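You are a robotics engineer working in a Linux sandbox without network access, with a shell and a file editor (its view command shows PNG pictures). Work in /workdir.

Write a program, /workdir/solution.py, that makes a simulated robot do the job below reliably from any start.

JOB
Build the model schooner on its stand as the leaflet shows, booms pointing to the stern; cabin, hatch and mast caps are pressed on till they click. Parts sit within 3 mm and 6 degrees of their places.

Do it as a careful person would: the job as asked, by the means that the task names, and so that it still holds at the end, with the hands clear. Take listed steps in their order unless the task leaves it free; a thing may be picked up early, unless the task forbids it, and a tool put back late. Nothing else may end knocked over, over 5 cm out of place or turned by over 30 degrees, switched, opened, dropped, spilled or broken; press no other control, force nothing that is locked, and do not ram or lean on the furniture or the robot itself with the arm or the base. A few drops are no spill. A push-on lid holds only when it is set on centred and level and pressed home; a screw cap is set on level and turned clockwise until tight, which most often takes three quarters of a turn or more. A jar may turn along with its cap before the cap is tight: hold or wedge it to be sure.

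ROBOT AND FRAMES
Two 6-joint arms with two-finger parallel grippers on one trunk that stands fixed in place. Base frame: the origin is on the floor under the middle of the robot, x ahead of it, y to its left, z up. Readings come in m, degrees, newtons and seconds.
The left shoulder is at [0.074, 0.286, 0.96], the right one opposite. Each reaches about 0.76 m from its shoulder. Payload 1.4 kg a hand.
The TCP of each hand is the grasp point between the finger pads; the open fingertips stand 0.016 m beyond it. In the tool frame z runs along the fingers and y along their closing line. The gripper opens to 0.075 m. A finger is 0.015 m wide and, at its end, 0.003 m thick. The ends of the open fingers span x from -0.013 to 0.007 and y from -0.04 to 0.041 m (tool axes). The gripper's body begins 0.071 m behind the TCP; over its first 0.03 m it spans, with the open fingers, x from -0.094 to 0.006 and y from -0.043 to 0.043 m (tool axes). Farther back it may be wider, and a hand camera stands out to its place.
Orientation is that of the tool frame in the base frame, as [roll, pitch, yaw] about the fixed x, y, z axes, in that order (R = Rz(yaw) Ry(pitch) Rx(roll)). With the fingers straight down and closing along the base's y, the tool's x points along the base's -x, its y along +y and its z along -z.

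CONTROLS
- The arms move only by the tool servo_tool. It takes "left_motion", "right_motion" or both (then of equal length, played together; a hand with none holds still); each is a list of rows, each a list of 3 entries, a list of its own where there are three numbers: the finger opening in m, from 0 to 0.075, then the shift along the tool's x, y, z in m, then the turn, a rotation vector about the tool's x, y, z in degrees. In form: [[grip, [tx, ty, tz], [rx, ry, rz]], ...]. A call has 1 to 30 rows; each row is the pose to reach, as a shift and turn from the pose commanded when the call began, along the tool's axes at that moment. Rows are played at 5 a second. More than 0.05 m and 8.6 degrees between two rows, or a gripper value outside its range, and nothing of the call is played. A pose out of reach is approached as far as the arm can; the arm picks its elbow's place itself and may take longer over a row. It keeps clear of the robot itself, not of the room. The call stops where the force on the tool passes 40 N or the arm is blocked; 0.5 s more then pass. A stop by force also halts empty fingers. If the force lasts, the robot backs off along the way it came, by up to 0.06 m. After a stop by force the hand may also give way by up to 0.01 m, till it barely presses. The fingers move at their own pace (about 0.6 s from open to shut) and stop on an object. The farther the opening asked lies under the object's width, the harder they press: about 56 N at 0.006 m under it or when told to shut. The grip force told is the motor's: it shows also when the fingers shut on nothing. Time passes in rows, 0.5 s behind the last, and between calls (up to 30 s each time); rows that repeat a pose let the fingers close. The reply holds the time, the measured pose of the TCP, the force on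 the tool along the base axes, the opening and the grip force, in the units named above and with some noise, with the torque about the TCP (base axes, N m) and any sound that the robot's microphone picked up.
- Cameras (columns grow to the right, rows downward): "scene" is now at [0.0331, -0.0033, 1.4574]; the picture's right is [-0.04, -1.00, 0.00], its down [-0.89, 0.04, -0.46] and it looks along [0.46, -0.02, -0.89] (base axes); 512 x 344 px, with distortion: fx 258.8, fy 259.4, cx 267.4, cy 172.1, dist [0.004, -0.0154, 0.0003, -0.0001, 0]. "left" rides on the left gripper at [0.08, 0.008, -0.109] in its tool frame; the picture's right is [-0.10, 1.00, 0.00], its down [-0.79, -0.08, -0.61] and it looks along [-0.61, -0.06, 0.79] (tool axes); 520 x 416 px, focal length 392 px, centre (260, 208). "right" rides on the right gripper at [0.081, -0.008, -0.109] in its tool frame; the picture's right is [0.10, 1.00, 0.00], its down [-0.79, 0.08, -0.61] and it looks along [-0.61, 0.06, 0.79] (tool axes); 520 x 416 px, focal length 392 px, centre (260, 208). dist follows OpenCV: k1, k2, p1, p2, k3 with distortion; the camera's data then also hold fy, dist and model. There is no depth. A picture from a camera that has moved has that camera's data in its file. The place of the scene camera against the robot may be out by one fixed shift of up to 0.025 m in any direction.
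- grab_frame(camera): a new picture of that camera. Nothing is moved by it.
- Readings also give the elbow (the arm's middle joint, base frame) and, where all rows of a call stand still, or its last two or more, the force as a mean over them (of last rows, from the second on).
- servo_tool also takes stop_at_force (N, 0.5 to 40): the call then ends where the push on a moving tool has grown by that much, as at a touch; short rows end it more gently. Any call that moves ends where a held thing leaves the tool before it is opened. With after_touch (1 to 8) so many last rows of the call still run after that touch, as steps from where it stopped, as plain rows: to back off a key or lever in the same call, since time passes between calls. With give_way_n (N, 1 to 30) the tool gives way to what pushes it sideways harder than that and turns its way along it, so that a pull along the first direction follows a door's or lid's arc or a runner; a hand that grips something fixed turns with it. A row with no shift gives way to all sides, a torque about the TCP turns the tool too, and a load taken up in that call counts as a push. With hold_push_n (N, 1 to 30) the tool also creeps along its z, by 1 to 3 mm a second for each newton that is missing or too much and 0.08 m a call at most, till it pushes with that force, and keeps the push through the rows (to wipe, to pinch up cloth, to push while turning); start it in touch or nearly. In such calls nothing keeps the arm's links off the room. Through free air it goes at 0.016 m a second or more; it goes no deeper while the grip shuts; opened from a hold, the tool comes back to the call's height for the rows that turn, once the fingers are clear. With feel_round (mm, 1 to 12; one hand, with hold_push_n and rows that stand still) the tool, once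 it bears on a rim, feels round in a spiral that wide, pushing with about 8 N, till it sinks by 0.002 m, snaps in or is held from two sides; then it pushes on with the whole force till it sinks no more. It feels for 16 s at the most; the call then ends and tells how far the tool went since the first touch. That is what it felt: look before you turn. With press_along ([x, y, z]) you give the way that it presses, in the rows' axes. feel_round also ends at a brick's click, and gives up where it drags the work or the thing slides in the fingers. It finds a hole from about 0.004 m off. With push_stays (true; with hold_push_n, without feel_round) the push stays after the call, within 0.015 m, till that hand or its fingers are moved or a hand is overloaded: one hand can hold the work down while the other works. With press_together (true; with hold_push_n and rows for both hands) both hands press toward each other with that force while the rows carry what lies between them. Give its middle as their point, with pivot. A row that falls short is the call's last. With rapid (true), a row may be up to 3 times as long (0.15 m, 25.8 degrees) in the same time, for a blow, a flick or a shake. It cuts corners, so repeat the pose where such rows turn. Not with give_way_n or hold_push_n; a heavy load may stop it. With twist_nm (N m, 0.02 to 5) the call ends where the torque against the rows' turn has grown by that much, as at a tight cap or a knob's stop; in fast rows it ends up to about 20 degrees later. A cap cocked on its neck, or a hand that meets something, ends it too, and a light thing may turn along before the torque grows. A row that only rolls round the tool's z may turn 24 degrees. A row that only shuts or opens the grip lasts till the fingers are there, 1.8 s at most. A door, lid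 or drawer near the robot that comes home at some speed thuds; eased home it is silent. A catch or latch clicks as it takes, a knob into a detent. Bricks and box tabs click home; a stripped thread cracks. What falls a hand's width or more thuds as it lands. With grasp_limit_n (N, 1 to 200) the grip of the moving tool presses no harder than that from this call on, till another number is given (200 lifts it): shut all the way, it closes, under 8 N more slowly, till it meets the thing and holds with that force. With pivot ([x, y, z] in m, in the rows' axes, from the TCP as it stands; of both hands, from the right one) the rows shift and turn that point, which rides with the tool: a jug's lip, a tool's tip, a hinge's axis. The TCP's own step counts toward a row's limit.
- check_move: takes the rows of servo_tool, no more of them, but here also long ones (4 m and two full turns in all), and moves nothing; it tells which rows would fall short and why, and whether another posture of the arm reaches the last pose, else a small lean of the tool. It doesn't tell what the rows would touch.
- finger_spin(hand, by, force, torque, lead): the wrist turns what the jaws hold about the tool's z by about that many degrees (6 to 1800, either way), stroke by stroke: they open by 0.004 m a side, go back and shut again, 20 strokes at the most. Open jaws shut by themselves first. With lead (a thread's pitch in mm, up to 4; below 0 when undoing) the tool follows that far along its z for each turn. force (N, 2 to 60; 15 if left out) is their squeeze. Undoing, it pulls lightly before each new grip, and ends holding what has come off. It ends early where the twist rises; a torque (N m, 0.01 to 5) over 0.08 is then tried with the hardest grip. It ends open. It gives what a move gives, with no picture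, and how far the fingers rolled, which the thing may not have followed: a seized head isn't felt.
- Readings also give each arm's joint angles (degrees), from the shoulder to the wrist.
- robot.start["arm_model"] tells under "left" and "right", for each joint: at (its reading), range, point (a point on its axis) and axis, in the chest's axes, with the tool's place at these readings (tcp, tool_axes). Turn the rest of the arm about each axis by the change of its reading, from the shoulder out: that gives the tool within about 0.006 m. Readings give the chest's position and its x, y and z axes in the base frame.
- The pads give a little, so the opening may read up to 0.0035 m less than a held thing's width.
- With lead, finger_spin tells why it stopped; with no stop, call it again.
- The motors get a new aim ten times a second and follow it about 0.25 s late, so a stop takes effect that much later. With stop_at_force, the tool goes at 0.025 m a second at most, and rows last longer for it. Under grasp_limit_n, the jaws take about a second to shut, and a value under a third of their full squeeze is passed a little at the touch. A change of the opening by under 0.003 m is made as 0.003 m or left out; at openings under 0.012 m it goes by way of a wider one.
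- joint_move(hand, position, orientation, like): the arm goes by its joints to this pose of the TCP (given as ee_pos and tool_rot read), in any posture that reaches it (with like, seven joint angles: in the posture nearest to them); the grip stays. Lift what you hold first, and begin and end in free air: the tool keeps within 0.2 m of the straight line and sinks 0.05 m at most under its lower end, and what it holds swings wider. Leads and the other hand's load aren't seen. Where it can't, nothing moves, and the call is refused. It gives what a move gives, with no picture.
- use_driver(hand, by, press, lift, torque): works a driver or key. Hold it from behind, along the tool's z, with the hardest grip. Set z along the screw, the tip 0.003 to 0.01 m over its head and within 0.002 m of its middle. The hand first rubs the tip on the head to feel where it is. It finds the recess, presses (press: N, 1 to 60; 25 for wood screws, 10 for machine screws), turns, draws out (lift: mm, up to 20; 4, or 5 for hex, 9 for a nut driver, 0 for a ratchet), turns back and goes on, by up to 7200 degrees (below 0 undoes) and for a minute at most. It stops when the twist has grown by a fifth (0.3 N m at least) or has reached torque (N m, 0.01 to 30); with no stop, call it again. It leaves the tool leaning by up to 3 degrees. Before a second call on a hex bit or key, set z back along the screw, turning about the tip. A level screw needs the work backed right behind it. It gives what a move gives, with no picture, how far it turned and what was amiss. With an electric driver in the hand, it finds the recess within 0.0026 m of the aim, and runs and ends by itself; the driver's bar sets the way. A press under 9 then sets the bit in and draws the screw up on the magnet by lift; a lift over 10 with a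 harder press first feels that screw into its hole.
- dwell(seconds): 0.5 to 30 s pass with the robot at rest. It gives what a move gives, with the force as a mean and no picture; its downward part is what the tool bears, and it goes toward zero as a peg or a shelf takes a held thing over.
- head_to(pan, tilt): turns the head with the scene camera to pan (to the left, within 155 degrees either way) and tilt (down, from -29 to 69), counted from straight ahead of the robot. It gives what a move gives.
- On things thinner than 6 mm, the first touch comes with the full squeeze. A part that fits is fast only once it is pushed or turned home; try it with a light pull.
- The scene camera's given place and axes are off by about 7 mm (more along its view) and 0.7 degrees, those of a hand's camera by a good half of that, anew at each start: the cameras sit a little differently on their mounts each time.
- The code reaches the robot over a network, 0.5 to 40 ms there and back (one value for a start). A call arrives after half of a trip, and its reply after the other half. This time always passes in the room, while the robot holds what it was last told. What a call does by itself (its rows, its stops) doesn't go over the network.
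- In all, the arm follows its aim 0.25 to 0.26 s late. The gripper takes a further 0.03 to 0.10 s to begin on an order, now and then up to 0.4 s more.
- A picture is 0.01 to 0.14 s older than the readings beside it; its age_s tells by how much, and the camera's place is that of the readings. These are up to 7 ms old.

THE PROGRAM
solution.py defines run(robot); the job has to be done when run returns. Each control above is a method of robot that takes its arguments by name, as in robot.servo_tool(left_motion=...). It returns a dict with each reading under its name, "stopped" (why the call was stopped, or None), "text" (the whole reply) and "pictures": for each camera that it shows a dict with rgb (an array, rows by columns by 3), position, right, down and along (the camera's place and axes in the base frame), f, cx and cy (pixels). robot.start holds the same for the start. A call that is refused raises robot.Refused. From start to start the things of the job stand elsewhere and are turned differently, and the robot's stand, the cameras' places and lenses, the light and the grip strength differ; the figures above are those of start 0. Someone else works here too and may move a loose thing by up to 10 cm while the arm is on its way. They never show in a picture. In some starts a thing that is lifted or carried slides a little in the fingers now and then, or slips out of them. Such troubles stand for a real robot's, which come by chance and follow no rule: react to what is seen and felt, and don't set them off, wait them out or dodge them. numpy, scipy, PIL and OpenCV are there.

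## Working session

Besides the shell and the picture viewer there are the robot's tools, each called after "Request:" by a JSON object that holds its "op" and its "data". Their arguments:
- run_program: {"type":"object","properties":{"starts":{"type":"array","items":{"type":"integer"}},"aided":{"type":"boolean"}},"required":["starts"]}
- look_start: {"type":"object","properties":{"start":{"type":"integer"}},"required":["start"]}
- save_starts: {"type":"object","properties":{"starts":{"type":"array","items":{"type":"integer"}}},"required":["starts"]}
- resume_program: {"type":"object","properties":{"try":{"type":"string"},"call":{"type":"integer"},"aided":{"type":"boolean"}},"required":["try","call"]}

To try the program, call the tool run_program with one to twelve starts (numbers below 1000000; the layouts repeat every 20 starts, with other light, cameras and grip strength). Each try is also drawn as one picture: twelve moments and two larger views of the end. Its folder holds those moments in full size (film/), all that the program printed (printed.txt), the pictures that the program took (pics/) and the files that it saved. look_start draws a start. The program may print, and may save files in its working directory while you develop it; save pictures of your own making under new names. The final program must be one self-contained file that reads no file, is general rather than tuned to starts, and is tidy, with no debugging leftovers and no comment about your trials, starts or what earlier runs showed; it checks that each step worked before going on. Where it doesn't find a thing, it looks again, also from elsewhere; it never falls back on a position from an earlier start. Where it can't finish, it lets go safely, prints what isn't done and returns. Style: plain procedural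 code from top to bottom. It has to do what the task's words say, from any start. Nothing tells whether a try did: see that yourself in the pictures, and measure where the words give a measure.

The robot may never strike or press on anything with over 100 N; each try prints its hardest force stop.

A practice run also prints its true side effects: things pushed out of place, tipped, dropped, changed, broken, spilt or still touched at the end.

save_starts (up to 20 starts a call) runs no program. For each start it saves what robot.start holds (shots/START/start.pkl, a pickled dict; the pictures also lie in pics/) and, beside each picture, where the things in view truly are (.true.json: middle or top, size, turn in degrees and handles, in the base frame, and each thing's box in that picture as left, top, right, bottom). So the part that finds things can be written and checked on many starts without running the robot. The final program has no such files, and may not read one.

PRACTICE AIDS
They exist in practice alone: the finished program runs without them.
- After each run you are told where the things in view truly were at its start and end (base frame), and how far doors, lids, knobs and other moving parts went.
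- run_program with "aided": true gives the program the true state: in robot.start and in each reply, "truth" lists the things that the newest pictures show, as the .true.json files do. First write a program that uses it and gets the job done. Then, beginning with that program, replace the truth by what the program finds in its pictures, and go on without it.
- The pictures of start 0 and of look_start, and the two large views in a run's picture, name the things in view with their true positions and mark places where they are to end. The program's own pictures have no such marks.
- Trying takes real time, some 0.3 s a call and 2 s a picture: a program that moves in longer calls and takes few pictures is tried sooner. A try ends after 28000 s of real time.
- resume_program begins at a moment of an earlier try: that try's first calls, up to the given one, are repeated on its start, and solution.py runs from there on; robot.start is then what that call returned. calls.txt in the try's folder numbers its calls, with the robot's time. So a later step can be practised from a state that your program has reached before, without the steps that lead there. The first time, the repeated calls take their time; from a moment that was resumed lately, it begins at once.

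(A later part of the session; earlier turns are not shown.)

```bash
cd /workdir; ls; wc -l src/*
```

```text
__pycache__
build.sh
bun2.py
bun3.py
bun4.py
bundle.py
cal1.py
cal2.py
cal3.py
cl.py
dev.py
devlog.py
diag.py
draw.py
dry.sh
dry_solution.py
ds.sh
e1.py
e2.py
e3.py
e_tmp.py
ed.py
ev2.py
exp.py
exp2.py
exp3.py
exp4.py
exp5.py
exp6.py
exp7.py
exp8.py
extra_models.py
fake.py
fake0.py
fake1.py
fitg.py
jl.py
kin.py
kin_test.py
lg.py
lib0.py
model.py
mont.py
moves.py
oracle.py
pd.py
pics
pk.py
rect.py
rep.py
replay.py
rot.py
rp.py
runs
sh.py
short.py
shots
show.py
shv.py
sl.py
solution.py
src
src_v1
src_v2
src_v3
st.py
start0
summ.py
t1.py
t10.py
t11.py
t12.py
t13.py
t14.py
t15.py
t16.py
t17.py
t18.py
t19.py
t2.py
t20.py
t21.py
t22.py
t23.py
t24.py
t25.py
t26.py
t27.py
t28.py
t29.py
t3.py
t30.py
t31.py
t32.py
t33.py
t34.py
t35.py
t36.py
t37.py
t4.py
t40.py
t41.py
t42.py
t43.py
t44.py
t45.py
t46.py
t5.py
t50.py
t51.py
t52.py
t6.py
t60.py
t61.py
t62.py
t7.py
t70.py
t71.py
t72.py
t73.py
t74.py
t75.py
t8.py
t9.py
top.py
tr.py
v
wmap.py
   216 src/a_geom.py
   115 src/b_parts.py
    87 src/c_arm.py
   208 src/d_vision.py
   357 src/e_world.py
   333 src/f_motion.py
   266 src/g_find.py
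   421 src/h_plan.py
   450 src/i_work.py
   410 src/j_main.py
  2863 total
```

```bash
cd /workdir; cat src/h_plan.py
```

```text
# ---------------------------------------------------------------- planning grips and the stations on a part's way

def plank_grips(name):
    """Planks are gripped across their top edges, best near the middle."""
    (_, (stern, length, beam), thickness, _, _) = PLANKS[name]
    return [(Y, beam * width, (stern + along * length, 0, thickness - 0.5), (span * length, 0, 0), cost)
            for along, span, width, cost in ((0.46, 0.13, 1, 0), (0.22, 0.06, 0.97, 1.5), (0.68, 0.05, 0.96, 1.5), (0.08, 0.06, 0.85, 3))]


def sleeve_grips():
    return [(turn(Z * angle * DEG) @ Y, 13.7, (0, 0, 42), (0, 0, 34), abs(angle) / 40) for angle in (0, -25, 25, -45, 45)]


# closing axis, width, middle and half sizes of the gripped patch, cost and, if it is limited, the range of the fingers' slant
GRIPS = {name: plank_grips(name) for name in PLANKS} | {
    "stand": [(turn(Z * angle * DEG) @ Y, 5.5, (0, 0, 65), (0, 0, 38), abs(angle) / 100) for angle in range(-75, 91, 15)],
    "cabin": [(Y, 33.5, (0, 0, 10), (10, 0, 7.8), 0), (X, 37.8, (0, 0, 10), (0, 10, 7.8), 0.1), (Z, 17.8, (0, 0, 8.9), (15, 14, 0), 0.3)],
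    "hatch": [(Y, 31.3, (0, 0, 7), (9, 0, 5.8), 0), (X, 27.5, (0, 0, 7), (0, 9, 5.8), 0), (Z, 12.8, (0, 0, 6.4), (12, 13, 0), 0.3)],
    "bowsprit": [(Y, 10.1, (0, 0, 5), (12, 0, 5), 0), (Y, 9.5, (34, 0, 5), (18, 0, 5), 1), (Z, 9.9, (31, 0, 5), (24, 3, 0), 0.5),
                 (X, 68, (22, 0, 5), (0, 3, 5), 1.5)]
    + [(X * flip, 68, (22, 1.6 * side, 5), (0, 1, 4), 2, sorted((-42 * side * flip, -66 * side * flip))) for side in (1, -1) for flip in (1, -1)],
    "cask": [(Y, 13.7, (0, 0, 8.5), (0, 0, 5), 0)],
    "helm": [(Y, 10.8, (0, 0, 8), (5.4, 0, 8), 0), (X, 14, (-1.6, 0, 9), (0, 5, 7), 0.6),
             (Y, 20, (-7.4, 0, 12), (1, 0, 0), 3)],
    "mast": [(Y, 7.5, (0, 0, 85), (0, 0, 40), 0)],
    "jib": [(Y, 10.8, (0, 0, 13), (5.4, 0, 12), 0), (X, 10.8, (0, 0, 12), (0, 5.4, 11), 0.2), (Y, 2.2, (-8, 0, 52), (20, 0, 18), 0.5)]
    + [(X * side, 10.8, (0, 4.2 * side, 18), (0, 1.2, 6), 1, (-56, -45)) for side in (1, -1)],
    "small gaff": sleeve_grips(), "large gaff": sleeve_grips(),
    "cap": [(Y, 14.6, (0, 0, 6), (0, 0, 5.5), 0)],
}
GRIP_SETS = {}
FINGER_CORNERS = np.unique(FINGERS[1].corners, axis=0)
ROOMY, SLACK, HOVER, TRANSFER = 0.005, 0.008, 0.015, 3.0


def spins_of(name):
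    """The turns about its own axis that leave a part looking the same."""
    count = 24 if name in ROUND else 2 if name in ("cabin", "hatch") else 1
    return np.array([frame(axes=turn(Z * 2 * np.pi * k / count)) for k in range(count)])


def grip_family(shape, count, axis, width, middle, halves, slants=()):
    """Tool poses that pinch this patch and keep clear of the rest of the part, with a cost for doing either barely, and where they touch."""
    random = np.random.default_rng(2)
    patch = box(*(np.linspace(m - h, m + h, min(int(1.4 * h), 30) + 1) for m, h in zip(middle, halves))) * MM
    along = Rotation.from_rotvec(np.outer(random.uniform(*slants or (0, 360), count) * DEG, axis)).apply(X if axis[2] else -Z)
    across = np.outer(random.choice((1,) if slants else (-1, 1), count), axis)
    poses = np.tile(np.eye(4), (count, 1, 1))
    poses[:, :3, :3] = np.stack([np.cross(across, along), across, along], -1)
    on_pad = np.column_stack([random.uniform(-5, 6, count), np.zeros(count), 15.5 - 13 * random.random(count) ** 1.5]) * MM
    poses[:, :3, 3] = random.choice(patch, count) - (poses[:, :3, :3] @ on_pad[..., None])[..., 0]
    x, _, z = np.moveaxis((patch - poses[:, None, :3, 3]) @ poses[:, :3, :3], -1, 0) / MM
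    touch = np.clip([(16 - z) / 4, (z + 11) / 4, (7 - x) / 2, (x + 5 + 0.3 * (16 - z)) / 2], 0, 1).prod(0) + 1e-9
    points = (np.vstack([shape.cloud[::2], shape.corners[::3]]) - poses[:, None, :3, 3]) @ poses[:, :3, :3]
    free = np.array([clearance(PALM, each).min() > MM for each in points])
    points[..., 1] = abs(points[..., 1]) - (width + 3) * MM / 2
    rooms = np.array([clearance(FINGERS[1], each[each[:, 1] > -MM] * (1, 0, 1) + Y * 2 * MM).min(initial=0.004) for each in points])
    shares = touch.sum(1) / np.percentile(touch.sum(1), 80)
    keep, costs = free & (rooms > 1.5 * MM) & (shares > 0.15), 3 * np.maximum(0, 1 - shares) ** 2 + 5 * (1 - rooms / 0.004) ** 2
    return poses[keep], costs[keep], (touch @ patch / touch.sum(1, keepdims=True))[keep]


def grips_of(name):
    """Many poses of the tool on a part, each with its width, the lines that the pads align, and a cost."""
    if name not in GRIP_SETS:
        shape, rows = SHAPES[name], []
        for axis, width, middle, halves, cost, *slants in GRIPS[name]:
            count = int((2000 if name in ROUND else 4000 if slants else 7000) / len(GRIPS[name]) ** 0.5)
            for pose, more, contact in zip(*grip_family(shape, count, axis, width, middle, halves, *slants)):
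                off_centre = norm(np.cross(contact - shape.centre * (name in PLANKS, 0, 1), axis))
                rows.append((pose, width * MM, np.array(halves) > 0, cost + more + off_centre / 0.08))
        GRIP_SETS[name] = Record(**dict(zip(("poses", "widths", "lines", "costs"), map(np.array, zip(*rows)))))
    return GRIP_SETS[name]


def station(local, parent=None, depth=0.0, cost=0.0, final=False, rest=None):
    """A place for a part: on a flat top, or that deep in or on something. One that is set down leaning comes to rest at another station."""
    return Record(local=local, parent=parent, depth=depth, cost=cost, final=final, rest=rest)


def strain(arm, tools):
    """A cost for coming near the joints' limits."""
    spare = leeway(arm, joints_for(arm.parent.local, tools))
    return np.where(spare.min(-1) > DEG, (np.maximum(0, 1 - spare / (20 * DEG)) ** 2).sum(-1), np.inf)


def yielding(arm, tools):
    """How far the wrist's joints, all together, give way to each newton that the fingertips press down with."""
    q = joints_for(arm.parent.local, tools)
    tips, pitch = tools[..., :3, 3] + tools[..., :3, 2] * 0.012, q[..., 1:4].sum(-1)
    root = (tools @ inverse(FLANGE))[..., :3, 3]
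    ahead = np.stack([np.cos(q[..., 0]), np.sin(q[..., 0]), 0 * pitch], -1)
    out, aside = ((tips - root) * ahead).sum(-1), np.cross(ahead, tips - root)[..., 2]
    return np.hypot(out + WRIST * np.cos(pitch), aside) / STIFFNESS[3]


def rough_costs(arm, tools, widths, depth, obstacles, least):
    """The cost of each tool pose from the arm's reach and from how near the hand's corners come to things."""
    costs = np.maximum(strain(arm, tools), strain(arm, tools + np.outer(np.eye(4)[2] * (depth + HOVER if depth else 0.004), np.eye(4)[3])))
    index = np.flatnonzero(np.isfinite(costs))
    finger = FINGER_CORNERS + Y * (widths[index, None, None] + SLACK) / 2
    body = np.tile(np.vstack([PALM.corners, CAMERA_STALK[arm.name].corners]), (len(index), 1, 1))
    points = np.hstack([finger, finger * (1, -1, 1), body]) @ tools[index, :3, :3].transpose(0, 2, 1) + tools[index, None, :3, 3]
    room = points[..., 2] - TABLE
    for (shape, pose), low, high in zip(obstacles.bodies, obstacles.low, obstacles.high):
        if len(index) and (np.maximum(low - tools[0, :3, 3], tools[0, :3, 3] - high) < 0.2).all():
            near = ((points > low - ROOMY) & (points < high + ROOMY)).all(2) & (room.min(1, keepdims=True) > least)
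            room[near] = np.minimum(room[near], clearance(shape, carry(inverse(pose), points[near])))
    tips, rest = room[:, :2 * len(FINGER_CORNERS)].min(1), room[:, 2 * len(FINGER_CORNERS):].min(1)
    costs[index] += np.where((tips > 1.6 * least) & (rest > 3 * least), 0.3 * (1 + tools[index, 2, 2]) + 2.5 * np.maximum(0, 1 - tips / 0.005) ** 2
                             + np.maximum(0, 1 - rest / 0.02) ** 2, np.inf)
    return costs


def room_at(arm, tool, opening, obstacles, enough=ROOMY):
    q = reach(arm, tool)
    return -1 if q is None else gap(arm_bodies(arm, q, opening), obstacles, enough, floor=0)


def examine(arm, shape, pose, tool, width, depth, obstacles, least=MM, slack=SLACK):
    """Whether a grip is free at a station: the least room that it has, and the way out for the empty hand."""
    itself, opening = boxed([([(shape, pose)], 0)]), min(OPEN, width + slack)
    room = room_at(arm, tool, opening, obstacles) if slack == SLACK or room_at(arm, tool, opening, itself) > least else -1
    for height in np.arange(depth + HOVER, 0, -0.03) if depth else ():
        room = room if room < least else min(room, room_at(arm, shifted(tool, Z * height), width, obstacles))
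    for way in (-tool[:3, 2], unit(Z - tool[:3, 2]), Z) if room >= least else ():
        rooms = [room]
        for length in np.arange(0.012, 0.13, 0.012):
            out = shifted(tool, way * length)
            own = room_at(arm, out, opening, itself, 0.012)
            rooms.append(room_at(arm, out, opening, obstacles) if own > least else -1)
            if rooms[-1] < least:
                break
            if length > 0.03 and own >= 0.012:
                return Record(room=min(rooms), out=way * length)
    return None


def cheapest_route(costs, stations, legs):
    """The cheapest chain of up to that many transfers from the first station to a final one."""
    values, tables = np.array([0 if each.final else np.inf for each in stations]), []
    rests = [stations.index(each.rest or each) for each in stations]
    for _ in range(legs):
        arrivals = costs + (values[rests] + [each.cost for each in stations]).astype(costs.dtype)[:, None]
        arrivals[0] = np.inf
        totals = costs + (arrivals.min(0) + TRANSFER)
        tables.append((totals, arrivals))
        values = np.where([each.final for each in stations], 0, totals.min(1))
    route, here = [], 0
    for totals, arrivals in tables[::-1]:
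        if np.isfinite(values[0]) and not stations[here].final:
            route.append((here, totals[here].argmin(), arrivals[:, totals[here].argmin()].argmin()))
            here = rests[route[-1][2]]
    return values[0], route


def plan_route(thing, stations, legs, worst=np.inf):
    """The first transfer of the best route over these stations, or None. Grips are checked only as they are chosen."""
    grips, spins, arms = grips_of(thing.name), spins_of(thing.name), list(world.arms.values())
    held = thing.parent in arms
    if held:
        own = dict(poses=inverse(thing.local), widths=thing.width, lines=grips.lines[0], costs=0)
        grips = Record(**{key: np.concatenate([[value], getattr(grips, key)[:None if legs > 1 else 0]]) for key, value in own.items()})
    count, checked = len(grips.poses), {}
    needed = np.where(held & (np.arange(count) == 0), 0, MM)
    obstacles = [obstacles_for(arm, [thing], PARKED) for arm in arms]
    poses = np.array([pose_of(each) @ spins for each in stations])
    costs = np.array([[np.hstack([rough_costs(arm, pose @ grips.poses, grips.widths, each.depth, around, MM * (not held)) + grips.costs / 2
                                  for arm, around in zip(arms, obstacles)]) for pose in spun] for spun, each in zip(poses, stations)])
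    for cost, spun, each in zip(costs, poses, stations):
        if each.depth and thing.name in CLICKING:
            cost += [np.hstack([100 * yielding(arm, pose @ grips.poses) for arm in arms]) for pose in spun]
    if held:
        costs[0] = np.inf
        costs[0, 0, arms.index(thing.parent) * count] = 0
        checked[0, 0, arms.index(thing.parent) * count] = None
    least = np.float32(costs.min(1))
    for _ in range(1500):
        value, route = cheapest_route(least, stations, legs)
        if not value < worst:
            return None
        keys = [(n, costs[n, :, column].argmin(), column) for start, column, end in route for n in (start, end)]
        if all(key in checked for key in keys):
            hand, index = divmod(keys[0][2], count)
            to = Record(**vars(stations[route[0][2]]))
            to.local = to.local @ spins[keys[1][1]]
            return Record(arm=arms[hand], grip=grips.poses[index], width=grips.widths[index], lines=grips.lines[index], value=value,
                          spin=spins[keys[0][1]], to=to, out=checked[keys[1]].out,
                          way=[each for _, _, end in route for each in (stations[end], stations[end].rest) if each])
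        for n, spin, column in set(keys) - set(checked):
            hand, index = divmod(column, count)
            pose, grip = poses[n, spin], grips.poses[index]
            found = checked[n, spin, column] = examine(arms[hand], thing.shape, pose, pose @ grip, grips.widths[index],
                                                       stations[n].depth, obstacles[hand], needed[index])
            costs[n, spin, column] += 0.6 * (1 - found.room / ROOMY) ** 2 if found else np.inf
            if not found:
                alike = abs((grips.poses - grip)[:, :3] * (1, 1, 1, 25)).max((1, 2)) < 0.17
                costs[n, spin, hand * count + np.flatnonzero(alike)] += 0.15
            least[n] = costs[n].min(0)
    return None


HULL = make_shape([(np.vstack([box((-134, 100), (-42, 42), (0, 100)), box((168,), (-3, 3), (0, 100))]), "black")], step=6)


def is_loose(thing):
    return thing.name not in ("tray", "leaflet", "stand") and thing not in world.fitted.values()


def apart(one, two, enough):
    """The distance between two (shape, pose) pairs, up to what is enough."""
    return gap([one], boxed([([two], 0)]), enough, floor=0)


def yard_of(name):
    return SHAPES["stand"] if name in ("keel", "red plank") else HULL


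def in_the_yard(name, pose, site, share=1.0):
    """Whether a thing lying there is in the way of the ship, or too near it to be picked up."""
    margin = share * (0.014 if name in PLANKS else 0.04)
    return apart((SHAPES[name], pose), (yard_of(name), site), margin) < margin


def room_map(bodies):
    """For each cell of the map, how far it is outside of the ground that these bodies cover, or less than nothing."""
    covered = np.zeros(MAP.size[::-1], np.uint8)
    for shape, pose in bodies:
        paint(covered, MAP, carry(pose, shape.corners), 1)
    return (cv2.distanceTransform(1 - covered, cv2.DIST_L2, 5) - cv2.distanceTransform(covered, cv2.DIST_L2, 5)) * MAP.pitch


def free_ground(thing):
    """For each cell of the map, the room that a thing has there, and the height of the ground."""
    tray, big = named("tray")[0], thing.name in BIG
    others = [other for other in world.things if other not in (thing, tray)]
    pits = [(SHAPES["cap"], pose_of(tray) @ frame((x * MM, y * MM, 0))) for x, y, *_ in TRAY_HOLES + TRAY_PINS]
    off_tray, on_table = room_map(placed([tray])), -(MAP.places[..., :2] @ world.table[:, :2].T + world.table[:, 2]).max(2)
    rooms = [room_map(placed(others)), room_map(world.fixtures.values()) - 0.02, np.where(on_table > 0, 1, 0),
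             np.where(off_tray > 0, off_tray, np.where(off_tray < -0.008, room_map(pits) + 0.016 * (not big), 0))]
    if thing.name != "stand":
        rooms.append(room_map([(yard_of(thing.name), world.site)]) - 0.015 * (not big))
    return np.min(rooms, 0), np.where(off_tray > 0, TABLE, TRAY_TOP)


def free_stations(thing, count, rests=()):
    """Places on the table and on the tray, clear of other things, where the part can be put down."""
    (rooms, ground), reserved, found = free_ground(thing), boxed([(world.reserved + [PLATFORM], 0)]), []
    rests = rests or [rest for rest in rests_of(thing.name) if thing.name != "cask" or rest[2, 2] < 0.9]
    for rest in rests:
        x, y, yaw = world.random.uniform((0.2, -0.6, 0), (0.58, 0.6, 2 * np.pi), (30000 if thing.name in BIG else 1500, 3)).T
        poses = np.tile(np.eye(4), (len(x), 1, 1))
        poses[:, :3, :3], poses[:, 0, 3], poses[:, 1, 3] = Rotation.from_rotvec(np.outer(yaw, Z)).as_matrix(), x, y
        lying = resting(thing.name, rest, np.zeros(3))
        outline = carry(lying, thing.shape.cloud)
        outline = outline[np.unique((outline[:, :2] / (0.2 * thing.shape.radius)).round(), axis=0, return_index=True)[1].tolist()
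                          + ConvexHull(outline[:, :2]).vertices.tolist()]
        u, v = np.moveaxis(project(MAP, outline @ poses[:, :3, :3].transpose(0, 2, 1) + poses[:, None, :3, 3] + Z * TABLE)
                           .astype(int).clip(0, MAP.size - 1), -1, 0)
        room = rooms[v, u].min(1)
        free = np.flatnonzero(room > (0.008 if thing.name == "stand" else 0.016 if thing.name in PLANKS else 0.025))
        places = (station(shifted(poses[k] @ lying, Z * ground[v[k, 0], u[k, 0]]), cost=2 * max(0, 1 - room[k] / 0.05)) for k in free)
        found += itertools.islice((place for place in places if gap([(thing.shape, place.local)], reserved, floor=0) > 0.015),
                                  math.ceil(count / len(rests)))
    return found + pile_stations(thing)


def leaning_stations(thing, places):
    """At these places, a part that lies on a broad face can also be set down leaning a little."""
    found = []
    for place in places if thing.name in ("cabin", "hatch", "helm", "bowsprit") else ():
        ground = carry(place.local, thing.shape.centre) * (1, 1, 0) + Z * carry(place.local, thing.shape.corners)[:, 2].min()
        level = [axis for axis in place.local[:3, :3].T if abs(axis[2]) < 0.1]
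        for side in (1, -1) if len(level) == 2 else ():
            axes = turn(level[world.random.integers(2)] * side * 20 * DEG) @ place.local[:3, :3]
            found.append(station(resting(thing.name, axes, ground), cost=place.cost + 1.5, rest=place))
    return found


def pile_stations(thing):
    """A plank can also wait on one that is needed later."""
    later = [*PLANKS][[*PLANKS].index(thing.name) + 1:] if thing.name in PLANKS else []
    places = [station(pose_of(other) @ resting(thing.name, turn(Z * yaw), other.shape.centre * (1, 1, 2)), cost=3)
              for other in world.things if other.name in later and pose_of(other)[2, 2] > 0.999 for yaw in (0, np.pi)]
    return [place for place in places if has_room(thing, place) and not in_the_yard(thing.name, place.local, world.site)]


def turns_of(name):
    """The turns, in degrees, with which a part can sit in or on a socket."""
    return (0, 90, 180, 270) if name in ("helm", "bowsprit", "jib") else (0, -50, 50) if "gaff" in name else (0,)


def tray_stations(name):
    """The holes or pins of the tray that take this part, with each way that it can be turned there."""
    places = TRAY_PINS if "gaff" in name else [hole[:2] for hole in TRAY_HOLES if hole[2] == BORES.get(name)]
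    depth = 27 * MM if "gaff" in name else -SHAPES[name].corners[:, 2].min()
    return [station(frame((x * MM, y * MM, 0), turn(Z * (angle - 90) * DEG)), tray, depth, 1.5)
            for tray in named("tray") for angle in turns_of(name) for x, y in places]


def seat_stations(seat):
    """The seat, and for a part that can sit there turned wrongly, those ways as stations on its way."""
    name, base, place, depth, _ = SEATS[seat]
    base = world.fitted.get(base) or named("stand")[0]
    return [station(frame(np.array(place) * MM, turn(Z * angle * DEG)), base, depth * MM, 1.5 * (angle != 0), angle == 0)
            for angle in turns_of(name)]


def has_room(thing, place):
    others = [other for other in world.things if other not in (thing, place.parent)]
    bodies = [(thing.shape, shifted(pose_of(place), Z * height)) for height in (0.005, place.depth + HOVER)]
    return gap(bodies, boxed([(placed(others) + world.reserved + [PLATFORM], 0)]), 0.004) >= 0.004


def spare_stations(thing, count):
    """Final stations where a thing can wait; the more it is tipped over there, the more they cost."""
    places = free_stations(thing, count) + [place for place in tray_stations(thing.name) if has_room(thing, place)]
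    return [station(place.local, place.parent, place.depth, place.cost + 2 * (1 - place.local[2, 2]), True)
            for place in places if norm(pose_of(place)[:3, 3] - pose_of(thing)[:3, 3]) > 0.012]


def route_to(thing, stations):
    """The first transfer toward a final one of these stations: straight there if that is easy, else by way of others."""
    start = [station(pose_of(thing), depth=thing.socket.depth if thing.socket else 0)]
    direct = plan_route(thing, start + [each for each in stations if each.final], 1)
    if direct and direct.value < 2.2 * TRANSFER:
        return direct
    stations = [each for each in stations + tray_stations(thing.name) if each.final or has_room(thing, each)]
    for count, legs in ((24, 3), (56, 4)):
        places = free_stations(thing, count)
        roundabout = plan_route(thing, start + stations + places + leaning_stations(thing, places[::1 if legs > 3 else 3]), legs,
                                direct.value - 1 if direct else np.inf)
        if roundabout or direct:
            return roundabout or direct
    return None


def easiest_grip(thing, pose, others):
    """The least bothersome grip on a thing in this pose, with those of the others that have to go for it and the room that the arm needs.

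    A small part may be gripped askew: the pads then turn it square."""
    grips, options = grips_of(thing.name), [Record(cost=np.inf, gone=[], bodies=[])]
    picks, depth = world.random.integers(len(grips.poses), size=12000), thing.socket.depth if thing.socket else 0
    skews = world.random.uniform(-1, 1, (len(picks), 3)) * (35, 35, 15) * DEG * (thing.shape.radius < 0.04 and not depth)
    skews[::3] = 0
    spins = np.tile(np.eye(4), (len(picks), 1, 1))
    spins[:, :3, :3] = Rotation.from_rotvec(skews @ pose[:3, :3]).as_matrix()
    spins = frame(thing.shape.centre) @ spins @ frame(-thing.shape.centre) @ world.random.choice(spins_of(thing.name), len(picks))
    tools, widths, skews = pose @ spins @ grips.poses[picks], grips.widths[picks], np.linalg.norm(skews, axis=1)
    for arm in world.arms.values():
        fixed = obstacles_for(arm, [thing, *others], PARKED)
        costs = rough_costs(arm, tools, widths, depth, fixed, MM) + grips.costs[picks] / 2 + (skews > 0) + 5 * skews
        for k in np.argsort(costs + 4 * world.random.random(len(picks)))[:min(50, np.isfinite(costs).sum())]:
            found = examine(arm, thing.shape, pose, tools[k], widths[k], depth, fixed, MM, SLACK + 0.006 * (skews[k] > 0))
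            if found:
                postures = [joints_for(arm.parent.local, shifted(tools[k], step)) for step in (0, found.out, Z * (depth + HOVER))]
                bodies = [body for q in postures for body in arm_bodies(arm, q, widths[k] + SLACK)]
                gone = in_the_path(bodies, others)
                options.append(Record(cost=costs[k] + bother_of(gone), gone=gone, bodies=bodies, arm=arm, spin=spins[k], out=found.out,
                                      grip=grips.poses[picks[k]], width=widths[k], lines=grips.lines[picks[k]]))
    return min(options, key=lambda option: option.cost)


def in_the_path(bodies, things):
    return [thing for thing in things if gap(bodies, boxed([(placed([thing]), 0)]), 0.006, floor=0) < 0.006]


def bother_of(things):
    return sum(5 if thing.name == "mast" else 3 if thing.socket else 2 for thing in things)


def plan_drag(thing, shift, without):
    """An arm and a pose of its shut fingers on top of the thing from which they can drag it that far, or None.

    A plank can also be drawn lengthwise by its end."""
    pose, options = pose_of(thing), []
    tops = carry(pose, thing.shape.skin[thing.shape.skin[:, 3:6] @ pose[2, :3] > 0.7, :3])
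    along = pose[:3, 0] @ unit(shift) * (thing.name in PLANKS)
    for share in (0, 0.35, 0.7) if abs(along) > 0.8 else (0,):
        spot = middle_of(thing) + pose[:3, 0] * np.sign(along) * share * thing.shape.radius
        tools, slants = fingertips_on(tops[(np.linalg.norm((tops - spot)[:, :2], axis=1) - 3 * tops[:, 2]).argmin()], 60, 45)
        for arm in world.arms.values():
            costs = np.maximum(strain(arm, frame(Z * 0.01) @ tools), strain(arm, frame(shift - Z * 0.003) @ tools))
            options += zip(costs + slants + share, itertools.repeat(arm), tools)
    return first_clear(options, (shift / 2, shift), [thing, *without])


def plan_press(thing):
    """An arm and a pose of its shut fingers from which they can press straight down on the thing, or None."""
    tools, slants = fingertips_on(carry(pose_of(thing), Z * thing.shape.corners[:, 2].max()), 60, 10)
    options = [option for arm in world.arms.values()
               for option in zip(strain(arm, tools) + 30 * yielding(arm, tools) + slants, itertools.repeat(arm), tools)]
    return first_clear(options, [Z * 0.003], [thing])


def fingertips_on(point, tilt, roll):
    """Many poses of the tool, slanted by up to these angles, whose shut fingertips rest on the point; and a cost for their slants."""
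    angles = world.random.uniform(-1, 1, (1500, 3)) * (roll * DEG, tilt * DEG, np.pi)
    tools = np.tile(np.eye(4), (len(angles), 1, 1))
    tools[:, :3, :3] = Rotation.from_euler("xyz", angles).as_matrix() @ DOWN
    tips = tools[:, :3, :3] @ box((-5, 7), (-2.7, 2.7), (16,)).T * MM
    lowness = np.exp(-tips[:, 2:] / MM)
    tools[:, :3, 3] = point - (tips * lowness).sum(2) / lowness.sum(2)
    return tools, angles ** 2 @ (4, 1, 0)


def first_clear(options, steps, without):
    """The cheapest of these arms and tool poses whose hand has room at each step from there and on its way in."""
    obstacles = {arm: obstacles_for(arm, without, PARKED) for arm in world.arms.values()}
    backs = {arm: np.vstack([PALM.corners, CAMERA_STALK[arm.name].corners]) for arm in obstacles}
    options = [(cost, arm, tool) for cost, arm, tool in options if cost < np.inf and carry(tool, backs[arm])[:, 2].min() > TABLE + 0.008]
    for _, arm, tool in sorted(options, key=lambda option: option[0])[:150]:
        if all(room_at(arm, shifted(tool, step), 0, obstacles[arm]) >= 0.004 for step in (*steps, Z * 0.01, way_off(tool))):
            return arm, tool
    return None


def way_off(tool):
    return Z * 0.012 - tool[:3, 2] * 0.025
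```

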